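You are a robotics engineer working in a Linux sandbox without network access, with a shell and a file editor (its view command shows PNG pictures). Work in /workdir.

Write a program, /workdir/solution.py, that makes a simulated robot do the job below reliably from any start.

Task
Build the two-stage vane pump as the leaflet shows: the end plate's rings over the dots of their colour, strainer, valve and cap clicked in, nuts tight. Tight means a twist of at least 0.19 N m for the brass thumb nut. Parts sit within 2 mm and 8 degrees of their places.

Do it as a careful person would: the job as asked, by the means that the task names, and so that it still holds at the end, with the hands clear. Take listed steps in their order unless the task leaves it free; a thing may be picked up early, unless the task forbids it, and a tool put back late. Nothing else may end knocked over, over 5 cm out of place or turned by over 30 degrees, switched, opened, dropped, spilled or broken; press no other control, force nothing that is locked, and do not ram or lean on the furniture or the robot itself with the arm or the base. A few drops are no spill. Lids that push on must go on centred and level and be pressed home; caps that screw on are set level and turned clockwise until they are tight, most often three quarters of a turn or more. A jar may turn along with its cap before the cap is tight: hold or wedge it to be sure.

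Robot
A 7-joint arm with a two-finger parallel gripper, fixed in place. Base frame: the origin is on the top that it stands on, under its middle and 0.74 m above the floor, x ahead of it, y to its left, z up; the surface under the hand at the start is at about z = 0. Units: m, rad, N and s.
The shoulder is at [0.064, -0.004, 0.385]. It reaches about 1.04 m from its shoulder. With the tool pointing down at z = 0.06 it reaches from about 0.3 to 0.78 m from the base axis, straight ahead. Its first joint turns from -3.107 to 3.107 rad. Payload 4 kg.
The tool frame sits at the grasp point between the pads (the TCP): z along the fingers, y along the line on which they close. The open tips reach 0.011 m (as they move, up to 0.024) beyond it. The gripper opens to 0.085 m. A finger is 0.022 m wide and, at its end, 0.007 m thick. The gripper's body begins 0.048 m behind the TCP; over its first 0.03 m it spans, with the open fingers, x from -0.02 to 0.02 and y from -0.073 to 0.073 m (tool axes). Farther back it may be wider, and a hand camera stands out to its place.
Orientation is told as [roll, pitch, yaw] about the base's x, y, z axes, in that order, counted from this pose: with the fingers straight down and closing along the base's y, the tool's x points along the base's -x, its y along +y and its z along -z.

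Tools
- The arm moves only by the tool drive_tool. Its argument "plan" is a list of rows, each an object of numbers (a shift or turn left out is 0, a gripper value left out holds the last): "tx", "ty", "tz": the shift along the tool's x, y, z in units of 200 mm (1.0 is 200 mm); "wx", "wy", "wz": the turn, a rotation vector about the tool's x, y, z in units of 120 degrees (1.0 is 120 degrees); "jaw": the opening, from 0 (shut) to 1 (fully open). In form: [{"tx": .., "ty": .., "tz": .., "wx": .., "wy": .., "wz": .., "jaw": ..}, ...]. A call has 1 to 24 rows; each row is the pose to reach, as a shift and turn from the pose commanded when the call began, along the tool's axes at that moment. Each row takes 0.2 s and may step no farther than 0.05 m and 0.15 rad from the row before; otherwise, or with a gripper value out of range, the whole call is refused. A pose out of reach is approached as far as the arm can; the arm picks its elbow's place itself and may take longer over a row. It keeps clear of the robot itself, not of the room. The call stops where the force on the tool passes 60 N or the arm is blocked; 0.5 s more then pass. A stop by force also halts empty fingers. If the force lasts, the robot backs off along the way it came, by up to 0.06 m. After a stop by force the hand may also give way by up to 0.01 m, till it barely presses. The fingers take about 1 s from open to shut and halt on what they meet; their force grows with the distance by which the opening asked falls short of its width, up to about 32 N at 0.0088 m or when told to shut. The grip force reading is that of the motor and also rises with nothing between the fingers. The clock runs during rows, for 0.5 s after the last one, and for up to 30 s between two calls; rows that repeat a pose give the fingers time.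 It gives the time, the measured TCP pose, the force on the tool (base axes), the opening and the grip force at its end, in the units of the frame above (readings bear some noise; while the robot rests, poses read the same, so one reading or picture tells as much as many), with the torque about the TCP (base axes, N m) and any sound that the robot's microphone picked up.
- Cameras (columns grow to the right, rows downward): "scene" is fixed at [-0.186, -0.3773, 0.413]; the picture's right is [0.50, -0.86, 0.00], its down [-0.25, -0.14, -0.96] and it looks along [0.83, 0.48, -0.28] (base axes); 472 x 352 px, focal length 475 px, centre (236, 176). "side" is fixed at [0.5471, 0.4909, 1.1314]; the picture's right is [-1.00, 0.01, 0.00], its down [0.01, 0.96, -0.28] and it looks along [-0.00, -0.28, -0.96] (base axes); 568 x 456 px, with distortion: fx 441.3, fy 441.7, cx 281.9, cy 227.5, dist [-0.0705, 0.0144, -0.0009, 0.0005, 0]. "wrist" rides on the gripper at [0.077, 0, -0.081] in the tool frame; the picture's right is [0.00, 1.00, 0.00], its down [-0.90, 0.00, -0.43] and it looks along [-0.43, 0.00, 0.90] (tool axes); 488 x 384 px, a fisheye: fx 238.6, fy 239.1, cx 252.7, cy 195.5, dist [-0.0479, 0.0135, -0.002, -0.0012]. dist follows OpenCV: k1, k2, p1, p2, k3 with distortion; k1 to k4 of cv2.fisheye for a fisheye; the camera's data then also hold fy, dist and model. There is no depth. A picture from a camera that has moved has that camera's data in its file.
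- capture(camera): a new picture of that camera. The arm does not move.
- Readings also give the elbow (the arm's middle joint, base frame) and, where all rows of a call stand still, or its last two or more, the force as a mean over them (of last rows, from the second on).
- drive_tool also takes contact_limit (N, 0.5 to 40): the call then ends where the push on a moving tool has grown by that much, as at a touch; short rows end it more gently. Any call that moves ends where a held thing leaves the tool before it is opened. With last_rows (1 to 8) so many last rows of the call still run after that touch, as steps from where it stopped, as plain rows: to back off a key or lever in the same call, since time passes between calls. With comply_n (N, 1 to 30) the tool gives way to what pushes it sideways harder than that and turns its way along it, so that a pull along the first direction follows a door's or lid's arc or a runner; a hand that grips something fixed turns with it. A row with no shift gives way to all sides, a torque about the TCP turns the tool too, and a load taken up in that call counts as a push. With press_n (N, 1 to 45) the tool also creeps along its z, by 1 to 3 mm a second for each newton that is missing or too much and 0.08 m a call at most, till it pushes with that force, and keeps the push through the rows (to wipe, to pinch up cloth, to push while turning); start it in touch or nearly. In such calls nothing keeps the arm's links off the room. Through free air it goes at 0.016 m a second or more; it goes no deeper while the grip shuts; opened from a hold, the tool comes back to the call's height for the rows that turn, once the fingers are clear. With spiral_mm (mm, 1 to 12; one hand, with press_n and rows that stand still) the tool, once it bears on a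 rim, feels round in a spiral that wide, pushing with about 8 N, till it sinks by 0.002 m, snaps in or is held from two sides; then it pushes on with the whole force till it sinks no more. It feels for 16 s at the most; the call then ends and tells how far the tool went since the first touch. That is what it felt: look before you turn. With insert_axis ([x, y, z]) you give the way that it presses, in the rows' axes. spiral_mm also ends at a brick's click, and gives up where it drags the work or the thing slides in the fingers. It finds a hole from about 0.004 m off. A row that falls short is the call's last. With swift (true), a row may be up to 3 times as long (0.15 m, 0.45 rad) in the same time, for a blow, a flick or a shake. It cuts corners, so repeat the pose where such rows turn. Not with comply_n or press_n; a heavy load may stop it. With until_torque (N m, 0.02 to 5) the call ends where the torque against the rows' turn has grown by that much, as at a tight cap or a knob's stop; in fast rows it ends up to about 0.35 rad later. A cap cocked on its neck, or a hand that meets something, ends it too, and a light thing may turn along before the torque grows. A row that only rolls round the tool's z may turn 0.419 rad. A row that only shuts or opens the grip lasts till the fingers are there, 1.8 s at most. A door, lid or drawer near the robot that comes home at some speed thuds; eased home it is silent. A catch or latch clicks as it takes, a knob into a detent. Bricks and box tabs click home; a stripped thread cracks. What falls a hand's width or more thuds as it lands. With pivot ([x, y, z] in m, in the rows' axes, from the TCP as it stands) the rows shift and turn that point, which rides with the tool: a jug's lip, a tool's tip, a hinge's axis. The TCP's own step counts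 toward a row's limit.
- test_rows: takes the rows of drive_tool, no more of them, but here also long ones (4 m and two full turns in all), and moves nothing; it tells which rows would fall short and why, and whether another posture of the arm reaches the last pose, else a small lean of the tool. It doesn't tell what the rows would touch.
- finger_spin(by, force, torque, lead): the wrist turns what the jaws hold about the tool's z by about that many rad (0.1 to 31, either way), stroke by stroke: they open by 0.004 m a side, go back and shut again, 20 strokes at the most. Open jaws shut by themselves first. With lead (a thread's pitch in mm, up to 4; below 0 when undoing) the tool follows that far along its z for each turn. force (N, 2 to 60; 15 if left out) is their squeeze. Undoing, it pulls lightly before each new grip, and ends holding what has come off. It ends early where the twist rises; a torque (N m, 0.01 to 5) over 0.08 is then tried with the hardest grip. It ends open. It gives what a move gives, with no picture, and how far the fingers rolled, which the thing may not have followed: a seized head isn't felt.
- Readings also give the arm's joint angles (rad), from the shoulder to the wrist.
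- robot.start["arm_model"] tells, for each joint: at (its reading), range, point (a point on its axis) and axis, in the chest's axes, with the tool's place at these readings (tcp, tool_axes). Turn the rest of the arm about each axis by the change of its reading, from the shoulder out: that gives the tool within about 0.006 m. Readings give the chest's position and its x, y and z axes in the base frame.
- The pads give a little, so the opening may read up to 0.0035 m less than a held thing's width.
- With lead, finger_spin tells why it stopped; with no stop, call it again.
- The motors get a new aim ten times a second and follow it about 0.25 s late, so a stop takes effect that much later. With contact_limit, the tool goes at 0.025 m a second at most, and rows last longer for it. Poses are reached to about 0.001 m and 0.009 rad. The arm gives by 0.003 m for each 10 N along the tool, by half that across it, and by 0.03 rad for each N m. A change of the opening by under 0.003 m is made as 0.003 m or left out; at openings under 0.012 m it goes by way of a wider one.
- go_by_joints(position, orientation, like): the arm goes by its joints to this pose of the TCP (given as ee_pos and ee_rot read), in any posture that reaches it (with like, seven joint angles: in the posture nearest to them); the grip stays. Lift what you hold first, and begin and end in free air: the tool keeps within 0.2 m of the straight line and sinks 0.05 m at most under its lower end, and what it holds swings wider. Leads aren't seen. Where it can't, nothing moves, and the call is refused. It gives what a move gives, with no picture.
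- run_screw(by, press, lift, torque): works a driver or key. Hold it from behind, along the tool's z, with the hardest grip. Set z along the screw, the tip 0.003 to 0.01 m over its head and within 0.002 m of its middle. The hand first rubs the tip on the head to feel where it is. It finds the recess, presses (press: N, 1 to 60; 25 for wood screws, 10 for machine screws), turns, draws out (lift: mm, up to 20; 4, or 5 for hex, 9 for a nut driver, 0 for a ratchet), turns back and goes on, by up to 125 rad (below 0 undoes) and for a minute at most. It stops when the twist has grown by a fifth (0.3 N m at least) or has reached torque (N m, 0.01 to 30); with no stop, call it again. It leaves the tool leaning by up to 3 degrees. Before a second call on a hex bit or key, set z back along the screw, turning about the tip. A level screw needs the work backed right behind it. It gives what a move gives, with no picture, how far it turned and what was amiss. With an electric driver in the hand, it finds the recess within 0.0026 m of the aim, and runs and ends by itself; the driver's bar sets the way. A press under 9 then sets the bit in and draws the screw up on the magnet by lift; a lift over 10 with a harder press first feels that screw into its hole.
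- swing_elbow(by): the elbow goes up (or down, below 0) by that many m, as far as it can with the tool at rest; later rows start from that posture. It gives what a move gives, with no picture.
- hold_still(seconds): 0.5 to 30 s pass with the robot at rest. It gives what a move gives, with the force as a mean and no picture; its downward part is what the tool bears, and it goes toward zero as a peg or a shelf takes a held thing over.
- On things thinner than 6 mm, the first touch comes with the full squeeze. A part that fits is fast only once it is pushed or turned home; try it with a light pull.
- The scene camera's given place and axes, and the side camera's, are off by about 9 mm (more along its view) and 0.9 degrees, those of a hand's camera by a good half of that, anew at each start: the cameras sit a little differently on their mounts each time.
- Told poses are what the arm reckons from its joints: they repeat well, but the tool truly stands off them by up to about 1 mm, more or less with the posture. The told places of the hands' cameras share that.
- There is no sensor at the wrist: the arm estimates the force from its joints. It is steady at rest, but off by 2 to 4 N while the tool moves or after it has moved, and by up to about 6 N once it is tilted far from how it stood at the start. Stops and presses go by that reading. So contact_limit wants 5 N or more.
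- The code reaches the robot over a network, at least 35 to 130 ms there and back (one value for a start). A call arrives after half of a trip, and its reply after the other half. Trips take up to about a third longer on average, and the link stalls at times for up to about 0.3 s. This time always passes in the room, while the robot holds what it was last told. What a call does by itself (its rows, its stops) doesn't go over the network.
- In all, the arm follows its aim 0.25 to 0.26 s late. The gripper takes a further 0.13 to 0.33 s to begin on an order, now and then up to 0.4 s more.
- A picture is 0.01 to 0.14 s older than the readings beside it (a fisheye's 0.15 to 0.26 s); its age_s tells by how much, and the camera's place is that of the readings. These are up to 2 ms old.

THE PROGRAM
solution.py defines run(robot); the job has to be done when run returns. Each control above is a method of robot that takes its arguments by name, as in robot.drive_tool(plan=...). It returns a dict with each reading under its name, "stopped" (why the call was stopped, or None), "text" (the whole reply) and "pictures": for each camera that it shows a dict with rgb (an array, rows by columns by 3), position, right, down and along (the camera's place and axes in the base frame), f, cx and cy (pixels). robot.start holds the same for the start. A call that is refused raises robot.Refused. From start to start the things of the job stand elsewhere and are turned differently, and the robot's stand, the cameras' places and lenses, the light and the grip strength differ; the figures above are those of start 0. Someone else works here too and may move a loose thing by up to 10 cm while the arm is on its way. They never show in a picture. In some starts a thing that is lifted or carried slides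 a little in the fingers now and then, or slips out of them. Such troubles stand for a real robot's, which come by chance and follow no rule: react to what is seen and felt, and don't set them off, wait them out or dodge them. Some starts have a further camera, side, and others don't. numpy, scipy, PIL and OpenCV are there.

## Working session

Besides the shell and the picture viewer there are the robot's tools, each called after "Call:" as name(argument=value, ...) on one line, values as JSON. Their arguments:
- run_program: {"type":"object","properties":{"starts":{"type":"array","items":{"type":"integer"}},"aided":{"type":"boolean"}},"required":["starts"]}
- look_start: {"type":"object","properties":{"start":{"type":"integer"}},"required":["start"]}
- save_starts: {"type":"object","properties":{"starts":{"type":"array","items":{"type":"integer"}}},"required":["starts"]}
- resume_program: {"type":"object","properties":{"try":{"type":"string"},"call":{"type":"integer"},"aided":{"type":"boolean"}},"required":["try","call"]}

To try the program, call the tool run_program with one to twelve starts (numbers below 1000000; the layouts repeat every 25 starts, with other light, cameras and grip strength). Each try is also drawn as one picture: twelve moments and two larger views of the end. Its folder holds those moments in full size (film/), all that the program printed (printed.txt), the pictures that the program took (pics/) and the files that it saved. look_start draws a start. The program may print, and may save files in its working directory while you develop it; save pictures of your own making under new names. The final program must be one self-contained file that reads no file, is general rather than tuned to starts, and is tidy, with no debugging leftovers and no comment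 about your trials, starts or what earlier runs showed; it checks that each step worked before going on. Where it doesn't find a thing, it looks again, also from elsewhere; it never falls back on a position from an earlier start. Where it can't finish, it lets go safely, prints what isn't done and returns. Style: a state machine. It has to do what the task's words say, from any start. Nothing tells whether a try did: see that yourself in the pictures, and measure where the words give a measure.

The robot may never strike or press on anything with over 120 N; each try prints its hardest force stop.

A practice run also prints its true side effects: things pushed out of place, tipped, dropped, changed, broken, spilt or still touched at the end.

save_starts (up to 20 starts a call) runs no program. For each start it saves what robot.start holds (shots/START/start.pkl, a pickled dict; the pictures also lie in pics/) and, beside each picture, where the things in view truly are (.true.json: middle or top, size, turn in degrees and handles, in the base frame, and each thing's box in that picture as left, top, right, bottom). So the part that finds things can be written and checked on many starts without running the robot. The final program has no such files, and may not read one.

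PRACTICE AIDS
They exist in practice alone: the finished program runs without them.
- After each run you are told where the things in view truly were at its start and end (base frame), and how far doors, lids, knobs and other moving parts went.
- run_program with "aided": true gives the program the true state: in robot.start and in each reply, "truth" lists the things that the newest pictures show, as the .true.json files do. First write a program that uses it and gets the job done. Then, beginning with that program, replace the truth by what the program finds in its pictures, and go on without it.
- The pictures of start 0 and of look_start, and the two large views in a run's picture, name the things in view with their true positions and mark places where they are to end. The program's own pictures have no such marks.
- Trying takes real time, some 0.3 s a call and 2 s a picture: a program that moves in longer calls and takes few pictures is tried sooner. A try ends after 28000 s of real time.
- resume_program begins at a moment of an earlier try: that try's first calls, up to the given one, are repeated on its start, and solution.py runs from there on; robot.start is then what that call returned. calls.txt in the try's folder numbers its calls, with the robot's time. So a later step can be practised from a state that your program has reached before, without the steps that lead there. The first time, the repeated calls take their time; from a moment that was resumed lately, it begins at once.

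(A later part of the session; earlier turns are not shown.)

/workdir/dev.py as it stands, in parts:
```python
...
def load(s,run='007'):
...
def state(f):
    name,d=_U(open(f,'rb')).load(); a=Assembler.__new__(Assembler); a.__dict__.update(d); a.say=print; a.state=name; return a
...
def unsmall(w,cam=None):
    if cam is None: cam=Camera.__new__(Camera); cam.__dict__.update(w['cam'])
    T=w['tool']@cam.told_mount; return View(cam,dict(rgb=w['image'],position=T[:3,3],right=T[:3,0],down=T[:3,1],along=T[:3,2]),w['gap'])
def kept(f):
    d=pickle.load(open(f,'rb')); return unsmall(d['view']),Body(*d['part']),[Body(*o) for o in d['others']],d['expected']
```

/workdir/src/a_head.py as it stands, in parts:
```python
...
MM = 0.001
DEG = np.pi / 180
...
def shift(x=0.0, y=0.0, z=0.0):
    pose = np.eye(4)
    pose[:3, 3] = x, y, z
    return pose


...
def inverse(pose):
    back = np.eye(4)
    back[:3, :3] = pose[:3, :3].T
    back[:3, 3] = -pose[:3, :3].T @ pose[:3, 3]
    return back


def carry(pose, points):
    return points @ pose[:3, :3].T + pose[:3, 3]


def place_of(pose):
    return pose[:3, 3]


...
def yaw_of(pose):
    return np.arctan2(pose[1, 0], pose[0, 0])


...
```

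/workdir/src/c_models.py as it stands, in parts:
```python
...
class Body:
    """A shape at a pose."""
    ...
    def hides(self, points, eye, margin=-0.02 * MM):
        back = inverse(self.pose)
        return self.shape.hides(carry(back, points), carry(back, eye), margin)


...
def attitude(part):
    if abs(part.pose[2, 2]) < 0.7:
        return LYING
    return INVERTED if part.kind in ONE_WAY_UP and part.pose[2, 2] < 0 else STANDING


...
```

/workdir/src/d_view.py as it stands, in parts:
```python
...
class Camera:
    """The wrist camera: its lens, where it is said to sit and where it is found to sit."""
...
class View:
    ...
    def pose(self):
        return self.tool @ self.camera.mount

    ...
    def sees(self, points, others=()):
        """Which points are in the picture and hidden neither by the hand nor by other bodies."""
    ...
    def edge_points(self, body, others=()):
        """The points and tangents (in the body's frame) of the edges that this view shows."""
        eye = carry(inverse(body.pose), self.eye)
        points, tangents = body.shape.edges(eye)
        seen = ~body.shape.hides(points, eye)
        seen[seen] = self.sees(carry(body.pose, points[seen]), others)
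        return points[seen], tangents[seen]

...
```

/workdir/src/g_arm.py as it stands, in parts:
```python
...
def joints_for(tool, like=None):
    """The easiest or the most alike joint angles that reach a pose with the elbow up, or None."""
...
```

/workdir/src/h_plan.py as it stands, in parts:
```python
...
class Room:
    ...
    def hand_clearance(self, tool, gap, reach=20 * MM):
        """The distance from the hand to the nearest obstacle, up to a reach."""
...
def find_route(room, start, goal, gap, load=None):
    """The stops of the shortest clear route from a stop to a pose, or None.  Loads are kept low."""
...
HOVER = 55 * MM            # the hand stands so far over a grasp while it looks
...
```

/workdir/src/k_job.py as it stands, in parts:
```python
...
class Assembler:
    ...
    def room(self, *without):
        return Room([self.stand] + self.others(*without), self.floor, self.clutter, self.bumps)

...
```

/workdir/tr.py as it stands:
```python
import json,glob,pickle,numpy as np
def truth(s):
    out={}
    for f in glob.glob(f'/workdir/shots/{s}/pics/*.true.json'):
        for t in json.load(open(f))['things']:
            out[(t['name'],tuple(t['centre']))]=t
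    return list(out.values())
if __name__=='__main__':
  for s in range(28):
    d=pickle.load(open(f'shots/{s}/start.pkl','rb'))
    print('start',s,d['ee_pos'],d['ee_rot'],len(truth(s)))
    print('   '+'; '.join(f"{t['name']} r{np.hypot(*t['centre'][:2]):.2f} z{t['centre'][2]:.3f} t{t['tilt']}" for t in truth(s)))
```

```bash
cd /workdir && cat dev.py | cut -c1-220; echo ----; cat t34.py | cut -c1-220; echo ---; cat kv.py | cut -c1-220; echo; echo ---; cat t33.py | cut -c1-220; cat sheet.py
```

```text
import glob,pickle,sys,time,importlib
for f in sorted(glob.glob('/workdir/src/[a-w]_*.py')): exec(compile(open(f).read(),f,'exec'))
from sheet import sheet
from tr import truth
def start_camera(d):
    am=d['arm_model']; tool=shift(*d['ee_pos']); tool[:3,:3]=Rotation.from_matrix(np.array(am['tool_axes']).T).as_matrix()
    return Camera(d['pictures']['wrist'],tool)
def draw(view,bodies,scale=3,crop=None,others=True,gamma=0.8):
    im=cv2.resize((255*unpacked(view.image)[...,::-1]**gamma).astype(np.uint8),None,fx=scale,fy=scale,interpolation=cv2.INTER_CUBIC)
    allp=[]
    for b in bodies:
        P,_=view.edge_points(b,[o for o in bodies if o is not b] if others else ())
        if len(P)==0: continue
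        uv=(view.project(carry(b.pose,P))+0.5)*scale-0.5; allp.append(uv)
        for u,v in uv: cv2.circle(im,(int(round(u)),int(round(v))),1 if scale>2.5 else 0,(255,0,255),-1)
    if crop is not None:
        c=(view.project(bodies[0].middle)*scale).astype(int); h=int(crop*scale)
        im=np.pad(im,((h,h),(h,h),(0,0))); c=np.clip(c,0,np.array(im.shape[1::-1])-2*h); im=im[c[1]:c[1]+2*h,c[0]:c[0]+2*h]
    return im
def ortho(view,pose,w,h,res=0.2,z=0):
    X,Y=np.meshgrid(np.arange(-w/2,w/2,res),-np.arange(-h/2,h/2,res))
    P=carry(pose,np.stack([X,Y,X*0+z],-1)*MM); uv=view.project(P).astype('f4')
    return (255*np.clip(cv2.remap(unpacked(view.image),uv,None,cv2.INTER_CUBIC),0,1)[...,::-1]**0.7).astype(np.uint8)
import json
BASES=json.load(open('/workdir/bases.json'))
def load(s,run='007'):
    d=pickle.load(open(f'/workdir/runs/{run}_start{s}/data.pkl','rb')); cam=start_camera(d['start'])
    vs={}
    for x in d['views']:
        v=View(cam,x['pic'],x['gap']); v.name=x['name']; v.joints=x['joints']; vs[x['name']]=v
    tr={}
    for x in d['views']:
        for t in x.get('truth') or []: tr[(t['name'],tuple(t['centre']))]=t
    return cam,vs,list(tr.values())
def dimfit(obs,make,dims,sig,reaches=(3,2,2,1.5,1.5),pose_sig=(3,3,3,1,1,1),others=()):
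    """obs: list of [view, pose]; each gets its own pose correction. dims: dict"""
    keys=[k for k in dims if sig.get(k,0)>0]; dims=dict(dims); d0=dict(dims)
    ps=np.array(pose_sig)*np.repeat([MM,DEG],3); acc=np.zeros((len(obs),6))
    for reach in reaches:
        S=make(**dims); Sd=[make(**{**dims,k:dims[k]+1e-3}) for k in keys]
        J=[];r=[];w=[]
        for i,(v,T) in enumerate(obs):
            eye=carry(inverse(T),v.eye); P,t=S.edges(eye); seen=~S.hides(P,eye); seen[seen]=v.sees(carry(T,P[seen]),others)
            C=inverse(v.pose)@T; px,n=pixels_and_normals(v.camera,C,P[seen],t[seen]); st,g=v.edge_steps(px,n,reach)
            Ji=np.zeros((len(px),len(keys)+6*len(obs)))
            for j,s in enumerate(Sd):
                Q=s.edges(eye)[0]
                if len(Q)==len(P): Ji[:,j]=((v.camera.project(carry(C,Q[seen]))-px)*n).sum(1)*1e3*sig[keys[j]]
            for j in range(6): Ji[:,len(keys)+6*i+j]=((v.camera.project(carry(C@nudge(np.eye(6)[j]*ps[j]*1e-3),P[seen]))-px)*n).sum(1)*1e3
            J.append(Ji);r.append(st);w.append(g)
        J=np.vstack(J);r=np.hstack(r);w=np.hstack(w); x=np.zeros(J.shape[1]); cur=np.r_[[(dims[k]-d0[k])/sig[k] for k in keys],acc.ravel()]
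        for c in np.array([.8,.5,.35,.3])*reach:
            W=w/(1+((r-J@x)/c)**2)**2; H=J.T@(J*W[:,None])+np.eye(len(x)); x=np.linalg.solve(H,J.T@(W*r)-cur)
        for j,k in enumerate(keys): dims[k]+=x[j]*sig[k]
        for i,o in enumerate(obs):
            dx=x[len(keys)+6*i:][:6]; acc[i]+=dx; o[1]=o[1]@nudge(dx*ps)
    sup=(w*np.exp(-.5*((r-J@x)/.6)**2)).mean()
    return dims,sup
MOUNT0=nudge(np.r_[np.array([-3.76,-0.61,-9.2])*MM,np.array([-0.46,0.53,-0.29])*DEG])
def close0(name,cam=None):
    if cam is None:
        cam=start_camera(pickle.load(open('/workdir/shots/0/start.pkl','rb'))); cam.mount=cam.told_mount@MOUNT0
    d=pickle.load(open(f'/workdir/runs/005_start0/{name}.pkl','rb')); v=View(cam,d['pic'],0.085); v.name=name; v.truth=d['truth']; return v
def gridded(im,w,h,res,every=10):
    im=im.copy()
    for k in range(-20,21):
        x=int(round((w/2+k*every)/res)); y=int(round((h/2+k*every)/res))
        if 0<=x<im.shape[1]: im[:6 if k else 14,x]=(0,255,255); im[-6 if k else -14:,x]=(0,255,255)
        if 0<=y<im.shape[0]: im[y,:6 if k else 14]=(0,255,255); im[y,-6 if k else -14:]=(0,255,255)
    return im
def shape_named(k): return SHAPES[k]
class _U(pickle.Unpickler):
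    def find_class(s,m,n): return globals()[n] if m=='<run_path>' else super().find_class(m,n)
def state(f):
    name,d=_U(open(f,'rb')).load(); a=Assembler.__new__(Assembler); a.__dict__.update(d); a.say=print; a.state=name; return a
np.set_printoptions(precision=2,suppress=True,linewidth=200)
exec(open('/workdir/x_aid.py').read().split('def _find_base')[0])
def data(s):
    """calibrated camera, views, base, leaflet, truth bodies from the newest collecting run of a start"""
    f=sorted(glob.glob(f'/workdir/runs/0[1-9][0-9]_start{s}/data.pkl'))[-1]; d=pickle.load(open(f,'rb'))
    cam=Camera.__new__(Camera); cam.__dict__.update(d['cam'])
    def mk(w):
        T=w['tool']@cam.told_mount; v=View(cam,dict(rgb=w['image'],position=T[:3,3],right=T[:3,0],down=T[:3,1],along=T[:3,2]),w['gap']); return v
    if not d.get('recal'):
        B=Body('base',d['base']); calibrate(B,[mk(w) for w in d['cal']+d['sur']]); d['base']=B.pose; d['cam']=cam.__dict__; d['recal']=True
        L=Body('leaflet',d['leaflet']); refine(L,[mk(w) for w in d['sur']],[B],doubt=(5,5,0,0,0,2)); d['leaflet']=L.pose; pickle.dump(d,open(f,'wb'))
    th=[]
    for t in d['truth']:
        b=from_truth(t,d['base'][2,3])
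        if b: b.t=t; th.append(b)
    return [mk(w) for w in d['cal']],[mk(w) for w in d['sur']],Body('base',d['base']),Body('leaflet',d['leaflet']),th
def pics(run):
    """the wrist views that a run took"""
    s=int(run.split('start')[1]); out=[]; cam=None
    for f in sorted(glob.glob(f'/workdir/runs/{run}/pics/*_wrist.png')):
        j=json.load(open(f[:-4]+'.json')); j['rgb']=cv2.imread(f)[...,::-1]
        if cam is None: cam=start_camera(pickle.load(open(f'/workdir/shots/{s}/start.pkl','rb')))
        out.append(View(cam,j,0.0853))
    return out

SETS=[0,1,2,3,4,5,6,8,9,10,11,12,13,14,16,18,20,23]

def unsmall(w,cam=None):
    if cam is None: cam=Camera.__new__(Camera); cam.__dict__.update(w['cam'])
    T=w['tool']@cam.told_mount; return View(cam,dict(rgb=w['image'],position=T[:3,3],right=T[:3,0],down=T[:3,1],along=T[:3,2]),w['gap'])
def kept(f):
    d=pickle.load(open(f,'rb')); return unsmall(d['view']),Body(*d['part']),[Body(*o) for o in d['others']],d['expected']
----
from dev import *
def setup(s,upto):
    d=pickle.load(open(f'v/scene{s}.pkl' if str(s).isdigit() else s,'rb'))
    a=Assembler.__new__(Assembler); a.stand=Body('robot stand',np.eye(4)); a.base=Body('base',d['base']); a.built=[]; a.steps=leaflet_steps(); a.part=a.transfer=None; a.plans=0; a.bumps=[]
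    a.leaflet=Body('leaflet',d['leaflet']); a.things=[Body(*t) for t in d['things']]; a.unchecked=[b for b in a.things if b.kind not in (*FIXTURES,'tall rotor')]; a.clutter=[d['clutter']]; a.floor=d['base'][2,3]; a.say=p
    for i in range(upto):
        st=a.steps.pop(0); a.built.append(Body(st.kind,a.seat_of(st)))
        a.things.remove(min((b for b in a.things if b.kind==st.kind),key=lambda b:apart(b.pose,a.base.pose)))
    return a
def plot(a):
    im=np.zeros((400,680,3),'u1'); F=inverse(a.base.pose)
    def dots(P,c):
        for x,y,z in carry(F,P): cv2.circle(im,(int(340+x*540),int(220-y*540)),0,c(z),-1)
    dots(a.clutter[0],lambda z:(0,0,int(80+1500*z)))
    for b in [a.stand]+a.others(): dots(b.skin,lambda z:(0,255,255) if b.kind==a.steps[0].kind else (170,170,170))
    return im
if __name__=='__main__':
  ims=[]
  for s,k in ((1,6),(8,7),(16,14)):
    a=setup(s,k); ims.append(plot(a))
    for p in [b for b in a.things if b.kind==a.steps[0].kind]:
        near=sorted((round(1e3*b.distance(p.skin).min()),b.kind) for b in a.others(p))[:3]
        print(s,p.kind,'r %.2f'%outreach(p.middle),carry(inverse(a.base.pose),p.middle)/MM,attitude(p),is_askew(p),'bottom %.1f'%(p.bottom/MM),'yaw-bearing %.0f'%(wrap(yaw_of(p.pose)-bearing(p.middle),np.pi)/DEG),near,'c
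  sheet(ims,2,'v/a.png')
---
# usage: kv.py run pattern [crop] [scale] -> v/kv.png : kept views with the fitted model
from dev import *
import re
if __name__=='__main__':
    crop=int(sys.argv[3]) if len(sys.argv)>3 else 50; sc=float(sys.argv[4]) if len(sys.argv)>4 else 3
    ims=[]
    for f in sorted(glob.glob(f'runs/{sys.argv[1]}/k/*.pkl')):
        if not re.search(sys.argv[2],f): continue
        v,p,o,e=kept(f)
        c=(v.project(p.middle)*sc).astype(int); h=int(crop*sc)
        im=cv2.resize((255*unpacked(v.image)[...,::-1]**0.6).astype(np.uint8),None,fx=sc,fy=sc,interpolation=cv2.INTER_CUBIC)
        P,_=v.edge_points(p,o if 'hand' not in f else ())
        if len(P):
            for u,w in (v.project(carry(p.pose,P))+0.5)*sc-0.5: cv2.circle(im,(int(round(u)),int(round(w))),0,(255,0,255),-1)
        im=np.pad(im,((h,h),(h,h),(0,0))); c=np.clip(c,0,np.array(im.shape[1::-1])-2*h); im=im[c[1]:c[1]+2*h,c[0]:c[0]+2*h].copy()
        cv2.putText(im,f.split('/')[-1][:-4],(3,12),0,0.4,(0,255,255)); ims.append(im)
    n=min(len(ims),max(1,1300//ims[0].shape[1]))
    while len(ims)%n: ims.append(ims[0]*0)
    cv2.imwrite('v/kv.png',np.vstack([np.hstack(ims[i:i+n]) for i in range(0,len(ims),n)]))

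---
from dev import *
for s in map(int,sys.argv[1:]):
  cal,sur,B,L,th=data(s); t0=time.process_time()
  F=Finder(cal[3:]+sur,B,[B,L,Body('robot stand',np.eye(4))]); kinds=[st.kind for st in leaflet_steps()]+list(FIXTURES)
  found=F.find(kinds); o=[]
  for b in found:
      kinds.remove(b.kind); T=[t for t in th if t.kind==b.kind]; t=min(T,key=lambda t:np.linalg.norm(b.middle-t.t['centre'])) if T else None
      d=np.linalg.norm(b.middle-t.t['centre'])/MM if t else 0
      tilt=np.degrees(np.arccos(b.pose[2,2])); bad=t and (d>2.5 or abs(tilt-t.t['tilt'])>4 or (repeat_angle(b.kind) and abs(wrap(yaw_of(b.pose)/DEG-t.t['yaw'],repeat_angle(b.kind)/DEG))>3))
      if bad or b.merit<0.42: o.append(f"{b.kind} {b.merit:.2f}"+(f" d{d:.0f} tilt{tilt:.0f}/{t.t['tilt']} yaw{wrap(yaw_of(b.pose)/DEG-t.t['yaw'],360):.0f}" if bad else ''))
  cl=find_clutter(F.views,B,F.fixed+found)
  print(s,'%.0fs'%(time.process_time()-t0),'missing',kinds,'clutter',len(cl),'; '.join(o),flush=True)
  pickle.dump(dict(base=B.pose,leaflet=L.pose,things=[(b.kind,b.pose) for b in found],clutter=cl),open(f'v/scene{s}.pkl','wb'))
import cv2,numpy as np,pickle,sys
def sheet(ims,cols,out,labels=None):
    ims=[i.copy() for i in ims]
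    if labels:
        for i,l in zip(ims,labels): cv2.putText(i,str(l),(4,16),0,0.55,(0,255,255),1)
    h=max(i.shape[0] for i in ims); w=max(i.shape[1] for i in ims)
    ims=[np.pad(i,((0,h-i.shape[0]),(0,w-i.shape[1]),(0,0))) for i in ims]
    while len(ims)%cols: ims.append(np.zeros_like(ims[0]))
    cv2.imwrite(out,np.vstack([np.hstack(ims[i:i+cols]) for i in range(0,len(ims),cols)]))
```

```bash
cd /workdir && export OMP_NUM_THREADS=1 && cat > t63.py <<'E'
from dev import *
def survey(run,n):
    d=pickle.load(open(f'runs/{run}/sur{n}.pkl','rb')); cam=Camera.__new__(Camera); cam.__dict__.update(d['views'][-1]['cam'])
    return [unsmall(w,cam) for w in d['views']],Body('base',d['base']),Body('leaflet',d['leaflet']),[Body(*b) for b in d['built']],[Body(*b) for b in d['things']]
if __name__=='__main__':
  run=sys.argv[1]; kind=sys.argv[2]
  for f in sorted(glob.glob(f'runs/{run}/st/*.pkl'),key=lambda f:int(f.split('/')[-1][:-4])):
    a=state(f)
    new=[b for b in a.things if kind in b.kind]
    key=a.surveys
    if key!=globals().get('last'):
        print(f.split('/')[-1],'sur',key,[(b.kind,(b.middle/MM).round().astype(int).tolist(),attitude(b)[:3],round(getattr(b,'merit',0),2)) for b in new]); last=key
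E
python3 t63.py 042_start58 vane; python3 t63.py 039_start33 vane; python3 kv.py 042_start58 "hover_short_vane|0185" 45 3
```

```text
0.pkl sur 0 []
57.pkl sur 1 [('vane holder', [509, 425, 7], 'sta', np.float64(0.68)), ('short vane', [513, 205, 16], 'sta', np.float64(0.6)), ('tall vane', [520, 435, 23], 'sta', np.float64(0.55)), ('tall vane', [542, 455, 23], 'sta', np.float64(0.52)), ('short vane', [680, 461, 9], 'sta', np.float64(0.5))]
114.pkl sur 2 [('vane holder', [509, 425, 7], 'sta', np.float64(0.73)), ('short vane', [681, 460, 9], 'sta', np.float64(0.61)), ('tall vane', [520, 435, 23], 'sta', np.float64(0.55)), ('tall vane', [542, 456, 22], 'sta', np.float64(0.5)), ('short vane', [512, 205, 15], 'sta', np.float64(0.39))]
180.pkl sur 3 [('vane holder', [509, 425, 7], 'sta', np.float64(0.65)), ('short vane', [681, 460, 9], 'sta', np.float64(0.61)), ('short vane', [543, 457, 25], 'sta', np.float64(0.55)), ('tall vane', [520, 435, 23], 'sta', np.float64(0.54)), ('tall vane', [513, 204, 23], 'sta', np.float64(0.38))]
229.pkl sur 4 [('vane holder', [509, 425, 7], 'sta', np.float64(0.72)), ('short vane', [681, 460, 9], 'sta', np.float64(0.59)), ('tall vane', [542, 456, 23], 'sta', np.float64(0.54)), ('tall vane', [520, 434, 24], 'sta', np.float64(0.53)), ('short vane', [514, 205, 15], 'sta', np.float64(0.44))]
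467.pkl sur 5 [('vane holder', [509, 426, 7], 'sta', np.float64(0.72)), ('short vane', [669, 460, 3], 'lyi', np.float64(0.65)), ('short vane', [513, 205, 17], 'sta', np.float64(0.64))]
519.pkl sur 6 [('vane holder', [509, 426, 7], 'sta', np.float64(0.7)), ('short vane', [669, 460, 3], 'lyi', np.float64(0.64)), ('short vane', [514, 205, 16], 'sta', np.float64(0.62))]
586.pkl sur 7 [('vane holder', [509, 426, 7], 'sta', np.float64(0.85)), ('short vane', [669, 460, 3], 'lyi', np.float64(0.68)), ('short vane', [514, 205, 16], 'sta', np.float64(0.56))]
634.pkl sur 8 [('vane holder', [509, 426, 7], 'sta', np.float64(0.75)), ('short vane', [669, 461, 3], 'lyi', np.float64(0.67)), ('short vane', [514, 204, 16], 'sta', np.float64(0.55))]
682.pkl sur 9 [('vane holder', [509, 426, 7], 'sta', np.float64(0.84)), ('short vane', [669, 460, 3], 'lyi', np.float64(0.66)), ('short vane', [514, 205, 16], 'sta', np.float64(0.53))]
758.pkl sur 10 [('vane holder', [509, 426, 7], 'sta', np.float64(0.8)), ('short vane', [514, 205, 17], 'sta', np.float64(0.67)), ('short vane', [658, 307, 2], 'lyi', np.float64(0.58))]
0.pkl sur 0 []
57.pkl sur 1 [('vane holder', [509, 425, 6], 'sta', np.float64(0.65)), ('short vane', [514, 205, 15], 'sta', np.float64(0.56)), ('short vane', [681, 461, 7], 'sta', np.float64(0.47)), ('tall vane', [520, 435, 22], 'sta', np.float64(0.41)), ('tall vane', [542, 456, 21], 'sta', np.float64(0.4))]
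333.pkl sur 2 [('vane holder', [509, 426, 6], 'sta', np.float64(0.78)), ('short vane', [374, 295, 1], 'lyi', np.float64(0.64)), ('short vane', [682, 461, 7], 'sta', np.float64(0.48))]
```

View /workdir/v/kv.png

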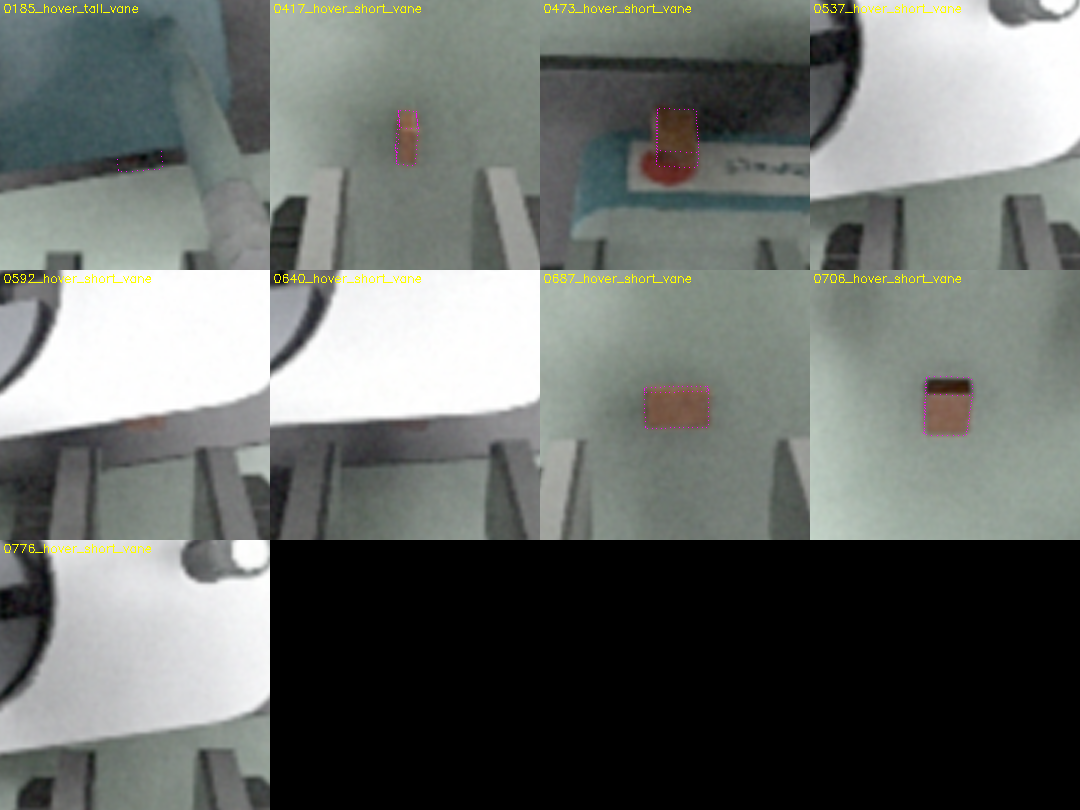

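```bash
cd /workdir && export OMP_NUM_THREADS=1 && sed -n 57,72p runs/042_start58/calls.txt; cat > t64.py <<'E'
from dev import *
for n in (69,128):
    a=state(f'runs/042_start58/st/{n}.pkl'); arm=a.arm; room=a.room()
    hover=shift(z=HOVER)@a.part.pose@inverse(a.transfer.hold)
    print(a.state,place_of(arm.aim),arm.joints,'gap',arm.gap,'hover',place_of(hover),hover[:3,2],joints_for(hover),'clear',room.hand_clearance(hover,arm.gap)/MM, 'here',room.hand_clearance(arm.aim,arm.gap)/MM)
    print(find_route(room,arm.stop,hover,arm.gap) is not None)
    print(carry(inverse(a.base.pose),a.part.middle)/MM, (yaw_of(a.part.pose)-yaw_of(a.base.pose))/DEG, a.transfer.opening)
    print([ (round(room.hand_clearance(shift(z=h*MM)@hover,arm.gap)/MM,1)) for h in range(-55,60,5)])
    print([ (round(room.hand_clearance(shift(z=h*MM)@hover,a.transfer.opening)/MM,1)) for h in range(-55,60,5)])
E
python3 t64.py;  sed -n 10,30p runs/039_start33/log.txt | cut -c1-200
```

```text
57 103.1 s capture
58 134.9 s drive_tool
59 140.2 s go_by_joints
60 141.3 s drive_tool
61 142.3 s drive_tool
62 142.4 s capture
63 144.6 s go_by_joints
64 145.6 s drive_tool
65 145.8 s capture
66 153.7 s go_by_joints
67 155.1 s go_by_joints
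68 156.1 s drive_tool
69 156.2 s capture
70 164.2 s drive_tool
71 165.6 s drive_tool
72 167.4 s drive_tool
recover [0.54 0.22 0.12] [ 0.41  1.02 -0.02  1.18  0.02  1.2  -0.01] gap 0.0184 hover [0.51 0.21 0.09] [-0.  0. -1.] [ 0.44  0.86  0.    1.69  0.    0.6  -1.37] clear 17.83139824822609 here -1.3637962165080515
True
[ 33.08 -31.62  16.31] 171.83845368321244 0.018000000000000002
[np.float64(1.7), np.float64(1.7), np.float64(1.7), np.float64(1.7), np.float64(1.7), np.float64(1.7), np.float64(4.7), np.float64(9.6), np.float64(13.1), np.float64(13.5), np.float64(15.0), np.float64(17.8), np.float64(20.0), np.float64(20.0), np.float64(20.0), np.float64(20.0), np.float64(20.0), np.float64(20.0), np.float64(20.0), np.float64(20.0), np.float64(20.0), np.float64(20.0), np.float64(20.0)]
[np.float64(1.7), np.float64(1.7), np.float64(1.7), np.float64(1.7), np.float64(1.7), np.float64(1.7), np.float64(4.7), np.float64(9.5), np.float64(13.1), np.float64(13.5), np.float64(15.0), np.float64(17.8), np.float64(20.0), np.float64(20.0), np.float64(20.0), np.float64(20.0), np.float64(20.0), np.float64(20.0), np.float64(20.0), np.float64(20.0), np.float64(20.0), np.float64(20.0), np.float64(20.0)]
recover [0.48 0.15 0.1 ] [-0.12  1.05  0.07  2.37  0.97 -1.1   0.25] gap 0.0181 hover [0.51 0.21 0.09] [-0.  0. -1.] [ 0.45  0.86  0.    1.69  0.    0.6  -1.46] clear 15.738875549962117 here 20.0
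True
[ 33.76 -32.26  15.59] 167.067871967032 0.018000000000000002
[np.float64(1.0), np.float64(1.0), np.float64(1.0), np.float64(1.1), np.float64(1.1), np.float64(1.1), np.float64(3.8), np.float64(8.7), np.float64(10.2), np.float64(10.8), np.float64(13.0), np.float64(15.7), np.float64(19.3), np.float64(20.0), np.float64(20.0), np.float64(20.0), np.float64(20.0), np.float64(20.0), np.float64(20.0), np.float64(20.0), np.float64(20.0), np.float64(20.0), np.float64(20.0)]
[np.float64(1.1), np.float64(1.1), np.float64(1.1), np.float64(1.1), np.float64(1.1), np.float64(1.1), np.float64(3.8), np.float64(8.7), np.float64(10.2), np.float64(10.8), np.float64(13.0), np.float64(15.7), np.float64(19.3), np.float64(20.0), np.float64(20.0), np.float64(20.0), np.float64(20.0), np.float64(20.0), np.float64(20.0), np.float64(20.0), np.float64(20.0), np.float64(20.0), np.float64(20.0)]
choose [57 88s real 418 cpu 83] tall rotor
approach [57 88s real 443 cpu 89] tall rotor
   [57 88s] plan short vane hold [10.  0. 29.] up [-0.  0. -1.] False 0.018
   [75 159s] shown 0.07
   [75 159s] hover short vane sup 0.48 n 118 merit 0.17 [0.8 1.  0. ] [ 0.  -0.   1.5] true[-0.7  0.7  1.9] tilt 0
grasp [75 159s real 478 cpu 92] tall rotor
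   [78 164s] gripped 10.4/10.0 33.9 [10.33  0.   28.91] [ 1.4 -0.5 -1.7]
bring [80 166s real 481 cpu 92] tall rotor
   [83 171s] hand short vane sup 0.63 n 42  [-1.5  0.6 -1.6] [ 0.  -0.2  0. ] true[-0.9 -0.7 -0.1] tilt 0
set_down [83 171s real 486 cpu 92] tall rotor
   [85 174s] set down 1.5660451904477803 [1.7 0.7 1.4]
choose [87 177s real 488 cpu 92] tall rotor
approach [87 177s real 491 cpu 93] tall rotor
   [87 177s] plan tall rotor hold [-0.01 -0.01 29.41] up [ 0.  0. -1.] True 0.054
   [91 184s] shown 1.00
   [91 184s] hover tall rotor sup 0.71 n 279 merit 0.57 [-0.1 -0.4 -0. ] [-0.   0.  -0.6] true[-0.2 -0.8  1.5] tilt 0
grasp [91 184s real 495 cpu 93] tall rotor
   [94 190s] gripped 36.0/35.6 34.0 [-0.19 -0.   29.74] [0.3 0.  1.2]
bring [96 192s real 498 cpu 93] tall rotor
   [100 198s] hand tall rotor sup 0.64 n 241  [-1.2  0.4  0.3] [ 0.1  1.  -0.4] true[ 0.7 -0.8  1. ] tilt 0
insert [100 198s real 502 cpu 93] tall rotor
```

```bash
cd /workdir && export OMP_NUM_THREADS=1 && grep -A2 "plan short vane" runs/042_start58/log.txt | grep -v "^--" | cut -c1-150 | tail -32; tail -22 runs/042_start58/log.txt | cut -c1-150; cat > t64.py <<'E'
from dev import *
for n in ('0592','0640','0776','0473'):
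    v,p,o,e=kept(glob.glob(f'runs/042_start58/k/{n}*')[0]); p.pose=e
    print(n,v.sees(p.skin,o).mean(),len(v.edge_points(p,o)[0]),[ (b.kind,b.hides(p.skin,v.eye,0.3*MM).mean().round(2)) for b in o if b.hides(p.skin,v.eye,0.3*MM).any()])
E
python3 t64.py
```

```text
   [57 103s] plan short vane hold [10.  0. 29.] up [-0.  0. -1.] False 0.018
   [69 156s] TROUBLE there is no free way 
recover [69 156s real 548 cpu 109] tall rotor
   [114 230s] plan short vane hold [10.  0. 29.] up [-0.  0. -1.] False 0.018
   [128 283s] TROUBLE there is no free way 
recover [128 283s real 677 cpu 165] tall rotor
   [413 794s] plan short vane hold [-5.47 -0.01 34.78] up [ 0.17  0.   -0.98] True 0.023
   [417 805s] shown 1.00
   [417 805s] hover short vane sup 0.80 n 78 merit 0.61 [-0.2 -0.  -0. ] [ 0.   0.  -4.7] 
   [467 877s] plan short vane hold [-5.51  0.   31.12] up [-0.29  0.   -0.96] False 0.028
   [473 919s] shown 1.00
   [473 919s] hover short vane sup 0.61 n 78 merit 0.50 [-0.5  0.1 -0. ] [-0.  -0.   8.9] 
   [519 989s] plan short vane hold [ 5.51  0.   39.12] up [ 0.29  0.   -0.96] False 0.018
   [537 1064s] shown 0.00
   [537 1064s] hover short vane sup 0.70 n 129 merit 0.34 [-0.  -0.1 -0. ] [ 0.   0.  -2.9] 
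   [586 1130s] plan short vane hold [ 4.41  0.   37.7 ] up [ 0.42  0.   -0.91] False 0.018
   [592 1175s] shown 0.00
   [592 1175s] hover short vane sup 0.00 n 0 merit 0.00 [-1.   2.8  0. ] [-0. -0.  4.] 
   [634 1234s] plan short vane hold [ 5.41  0.   33.7 ] up [ 0.42  0.   -0.91] False 0.028
   [640 1278s] shown 0.00
   [640 1278s] hover short vane sup 0.00 n 0 merit 0.00 [-0.3  1.8  0. ] [-0.  -0.   2.3] 
   [682 1336s] plan short vane hold [-4.   -8.5  24.42] up [-0.  1.  0.] False 0.035
   [687 1376s] shown 1.00
   [687 1376s] hover short vane sup 0.76 n 67 merit 0.67 [-0.  -0.1 -0. ] [-0.  -0.   1.3] 
   [701 1400s] plan short vane hold [-2.    0.   36.01] up [ 0.71 -0.   -0.71] False 0.028
   [706 1438s] shown 1.00
   [706 1438s] hover short vane sup 0.77 n 78 merit 0.67 [-0.8 -0.6 -0. ] [ 0.   0.  -1.7] 
   [758 1524s] plan short vane hold [ 5.51  0.   38.62] up [ 0.29  0.   -0.96] False 0.018
   [776 1599s] shown 0.00
   [776 1599s] hover short vane sup 0.62 n 87 merit 0.12 [-0.7  3.8  0. ] [ 0.   0.  -6.3] 
approach [701 1400s real 2173 cpu 1113] short vane
   [701 1400s] plan short vane hold [-2.    0.   36.01] up [ 0.71 -0.   -0.71] False 0.028
   [706 1438s] shown 1.00
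   [706 1438s] hover short vane sup 0.77 n 78 merit 0.67 [-0.8 -0.6 -0. ] [ 0.   0.  -1.7] 
grasp [706 1438s real 2181 cpu 1114] short vane
   [708 1442s] touch -2.0289224829600423 [-1.6 -2.4  1.4]
   [710 1445s] gripped 9.7/10.0 35.0 [-2.63  0.   35.28] [-1.2 -2.1  0.1]
bring [712 1447s real 2183 cpu 1114] short vane
   [714 1458s] TROUBLE the arm was stopped on its way stopped: the held thing left the tool; the commanded pose is now the measured one
recover [714 1458s real 2188 cpu 1116] short vane
survey [718 1464s real 2190 cpu 1116] short vane
   [758 1524s] surveyed 13 missing [] ['short vane 0.58 lying']
choose [758 1524s real 2230 cpu 1136] short vane
approach [758 1524s real 2456 cpu 1338] short vane
   [758 1524s] plan short vane hold [ 5.51  0.   38.62] up [ 0.29  0.   -0.96] False 0.018
   [776 1599s] shown 0.00
   [776 1599s] hover short vane sup 0.62 n 87 merit 0.12 [-0.7  3.8  0. ] [ 0.   0.  -6.3] 
grasp [776 1599s real 2479 cpu 1344] short vane
   [782 1607s] touch 12.625218899270713 [-1.2 -1.2  0.5]
   [782 1607s] TROUBLE the hand met something stopped in row 5: the force on the tool changed by as much as was asked; the commanded pose now lies on 
recover [782 1607s real 2491 cpu 1344] short vane
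retreat [785 1612s real 2496 cpu 1344] short vane
0592 0.4473684210526316 25 [('base', np.float64(0.03)), ('tall stator', np.float64(0.43)), ('middle plate', np.float64(0.45)), ('short stator', np.float64(0.55))]
0640 0.39473684210526316 24 [('base', np.float64(0.03)), ('tall stator', np.float64(0.48)), ('middle plate', np.float64(0.5)), ('short stator', np.float64(0.61))]
0776 0.0 0 [('base', np.float64(0.33)), ('tall stator', np.float64(0.99)), ('middle plate', np.float64(1.0)), ('short stator', np.float64(1.0))]
0473 1.0 78 []
```

```bash
cd /workdir && n=$(grep -n "^choose.*nut" runs/042_start59/log.txt | head -1 | cut -d: -f1); grep -v "shown\|empty\|spin" runs/042_start59/log.txt | sed -n "$n,\$p" | cut -c1-170 | sed 's/ real [0-9]* cpu [0-9]*//' | head -60; tail -30 runs/042_start59/legs.txt | head -0; grep -n "" runs/042_start59/calls.txt | sed -n 895,915p
```

```text
choose [852 1602s] nut
approach [852 1602s] nut
   [852 1602s] plan nut hold [ 0.    0.   25.62] up [-0.  0. -1.] True 0.043
   [857 1612s] hover nut sup 0.68 n 103 merit 0.64 [1.2 0.  0. ] [-0.   0.   0.1] 
grasp [857 1612s] nut
   [860 1617s] gripped 24.8/24.6 42.5 [ 0.11  0.   25.85] [ 1.8 -0.4 -0.7]
bring [862 1619s] nut
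   [866 1626s] hand nut sup 0.81 n 75  [-0.6  0.2  1.1] [ 0.  -0.3  0. ] 
insert [866 1626s] nut
   [867 1627s] settled [-0.2 -0.2 17. ] [ 0.6 -0.1 -0.7]
   [868 1629s] down [-0.8  0.9 10.5] [ 1.6  0.8 -0.5] stopped in row 4: the force on the tool changed by as much as was asked; the commanded pose now lies on the row's li
   [870 1638s] spiral [0.8 0.8 3.8] [ 2.1 -0.7 -2.6] 
   [871 1639s] down [0.8 0.8 3.8] [-1.3 -2.2  5.4] 
screw [871 1639s] nut
   [876 1859s] last -2.7 fingers rolled: 1.501 | strokes: 2
release [876 1859s] nut
check [878 1861s] nut
   [881 1864s] seat nut sup 0.62 n 102 merit 0.51 [-0.1  0.  -0.5] [-0.  0.  0.] 
choose [881 1864s] nut
approach [881 1864s] nut
   [881 1864s] plan nut hold [ 0.01 -0.   25.62] up [-0.  0. -1.] True 0.043
   [886 1876s] hover nut sup 0.71 n 103 merit 0.67 [ 0.4 -0.7  0. ] [-0.  0.  0.] 
grasp [886 1876s] nut
   [889 1881s] gripped 24.4/24.6 43.1 [-0.12 -0.   25.88] [-0.9 -0.1 -1.2]
bring [891 1884s] nut
   [893 1886s] TROUBLE the arm was stopped on its way heard: thud | stopped in row 1: the held thing left the tool; the commanded pose is now the measured one
recover [893 1886s] nut
survey [897 1892s] nut
   [936 1950s] surveyed 13 missing ['nut'] []
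choose [936 1950s] nut
   [936 1950s] TROUBLE the nut isn't to be seen 
recover [936 1950s] nut
survey [939 1964s] nut
   [978 2024s] surveyed 13 missing ['nut'] []
choose [978 2024s] nut
   [978 2024s] TROUBLE the nut isn't to be seen 
recover [978 2024s] nut
survey [981 2038s] nut
   [1020 2098s] surveyed 13 missing ['nut'] []
choose [1020 2098s] nut
   [1020 2098s] TROUBLE the nut isn't to be seen 
recover [1020 2098s] nut
survey [1023 2112s] nut
   [1062 2172s] surveyed 13 missing ['nut'] []
choose [1062 2172s] nut
   [1062 2172s] TROUBLE the nut isn't to be seen 
recover [1062 2172s] nut
survey [1065 2187s] nut
   [1104 2247s] surveyed 13 missing ['nut'] []
choose [1104 2247s] nut
   [1104 2247s] TROUBLE the nut isn't to be seen 
recover [1104 2247s] nut
survey [1107 2261s] nut
   [1146 2322s] surveyed 13 missing ['nut'] []
choose [1146 2322s] nut
   [1146 2322s] TROUBLE the nut isn't to be seen 
recover [1146 2322s] nut
retreat [1149 2339s] nut
895:895 1888.8 s drive_tool
896:896 1889.8 s drive_tool
897:897 1891.5 s drive_tool
898:898 1897.4 s go_by_joints
899:899 1898.4 s drive_tool
900:900 1898.5 s capture
901:901 1904.8 s go_by_joints
902:902 1905.8 s drive_tool
903:903 1906.0 s capture
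904:904 1912.0 s go_by_joints
905:905 1913.0 s drive_tool
906:906 1913.2 s capture
907:907 1919.3 s go_by_joints
908:908 1920.4 s drive_tool
909:909 1920.5 s capture
910:910 1922.3 s go_by_joints
911:911 1923.4 s drive_tool
912:912 1923.5 s capture
913:913 1925.8 s go_by_joints
914:914 1926.8 s drive_tool
915:915 1927.0 s capture
```

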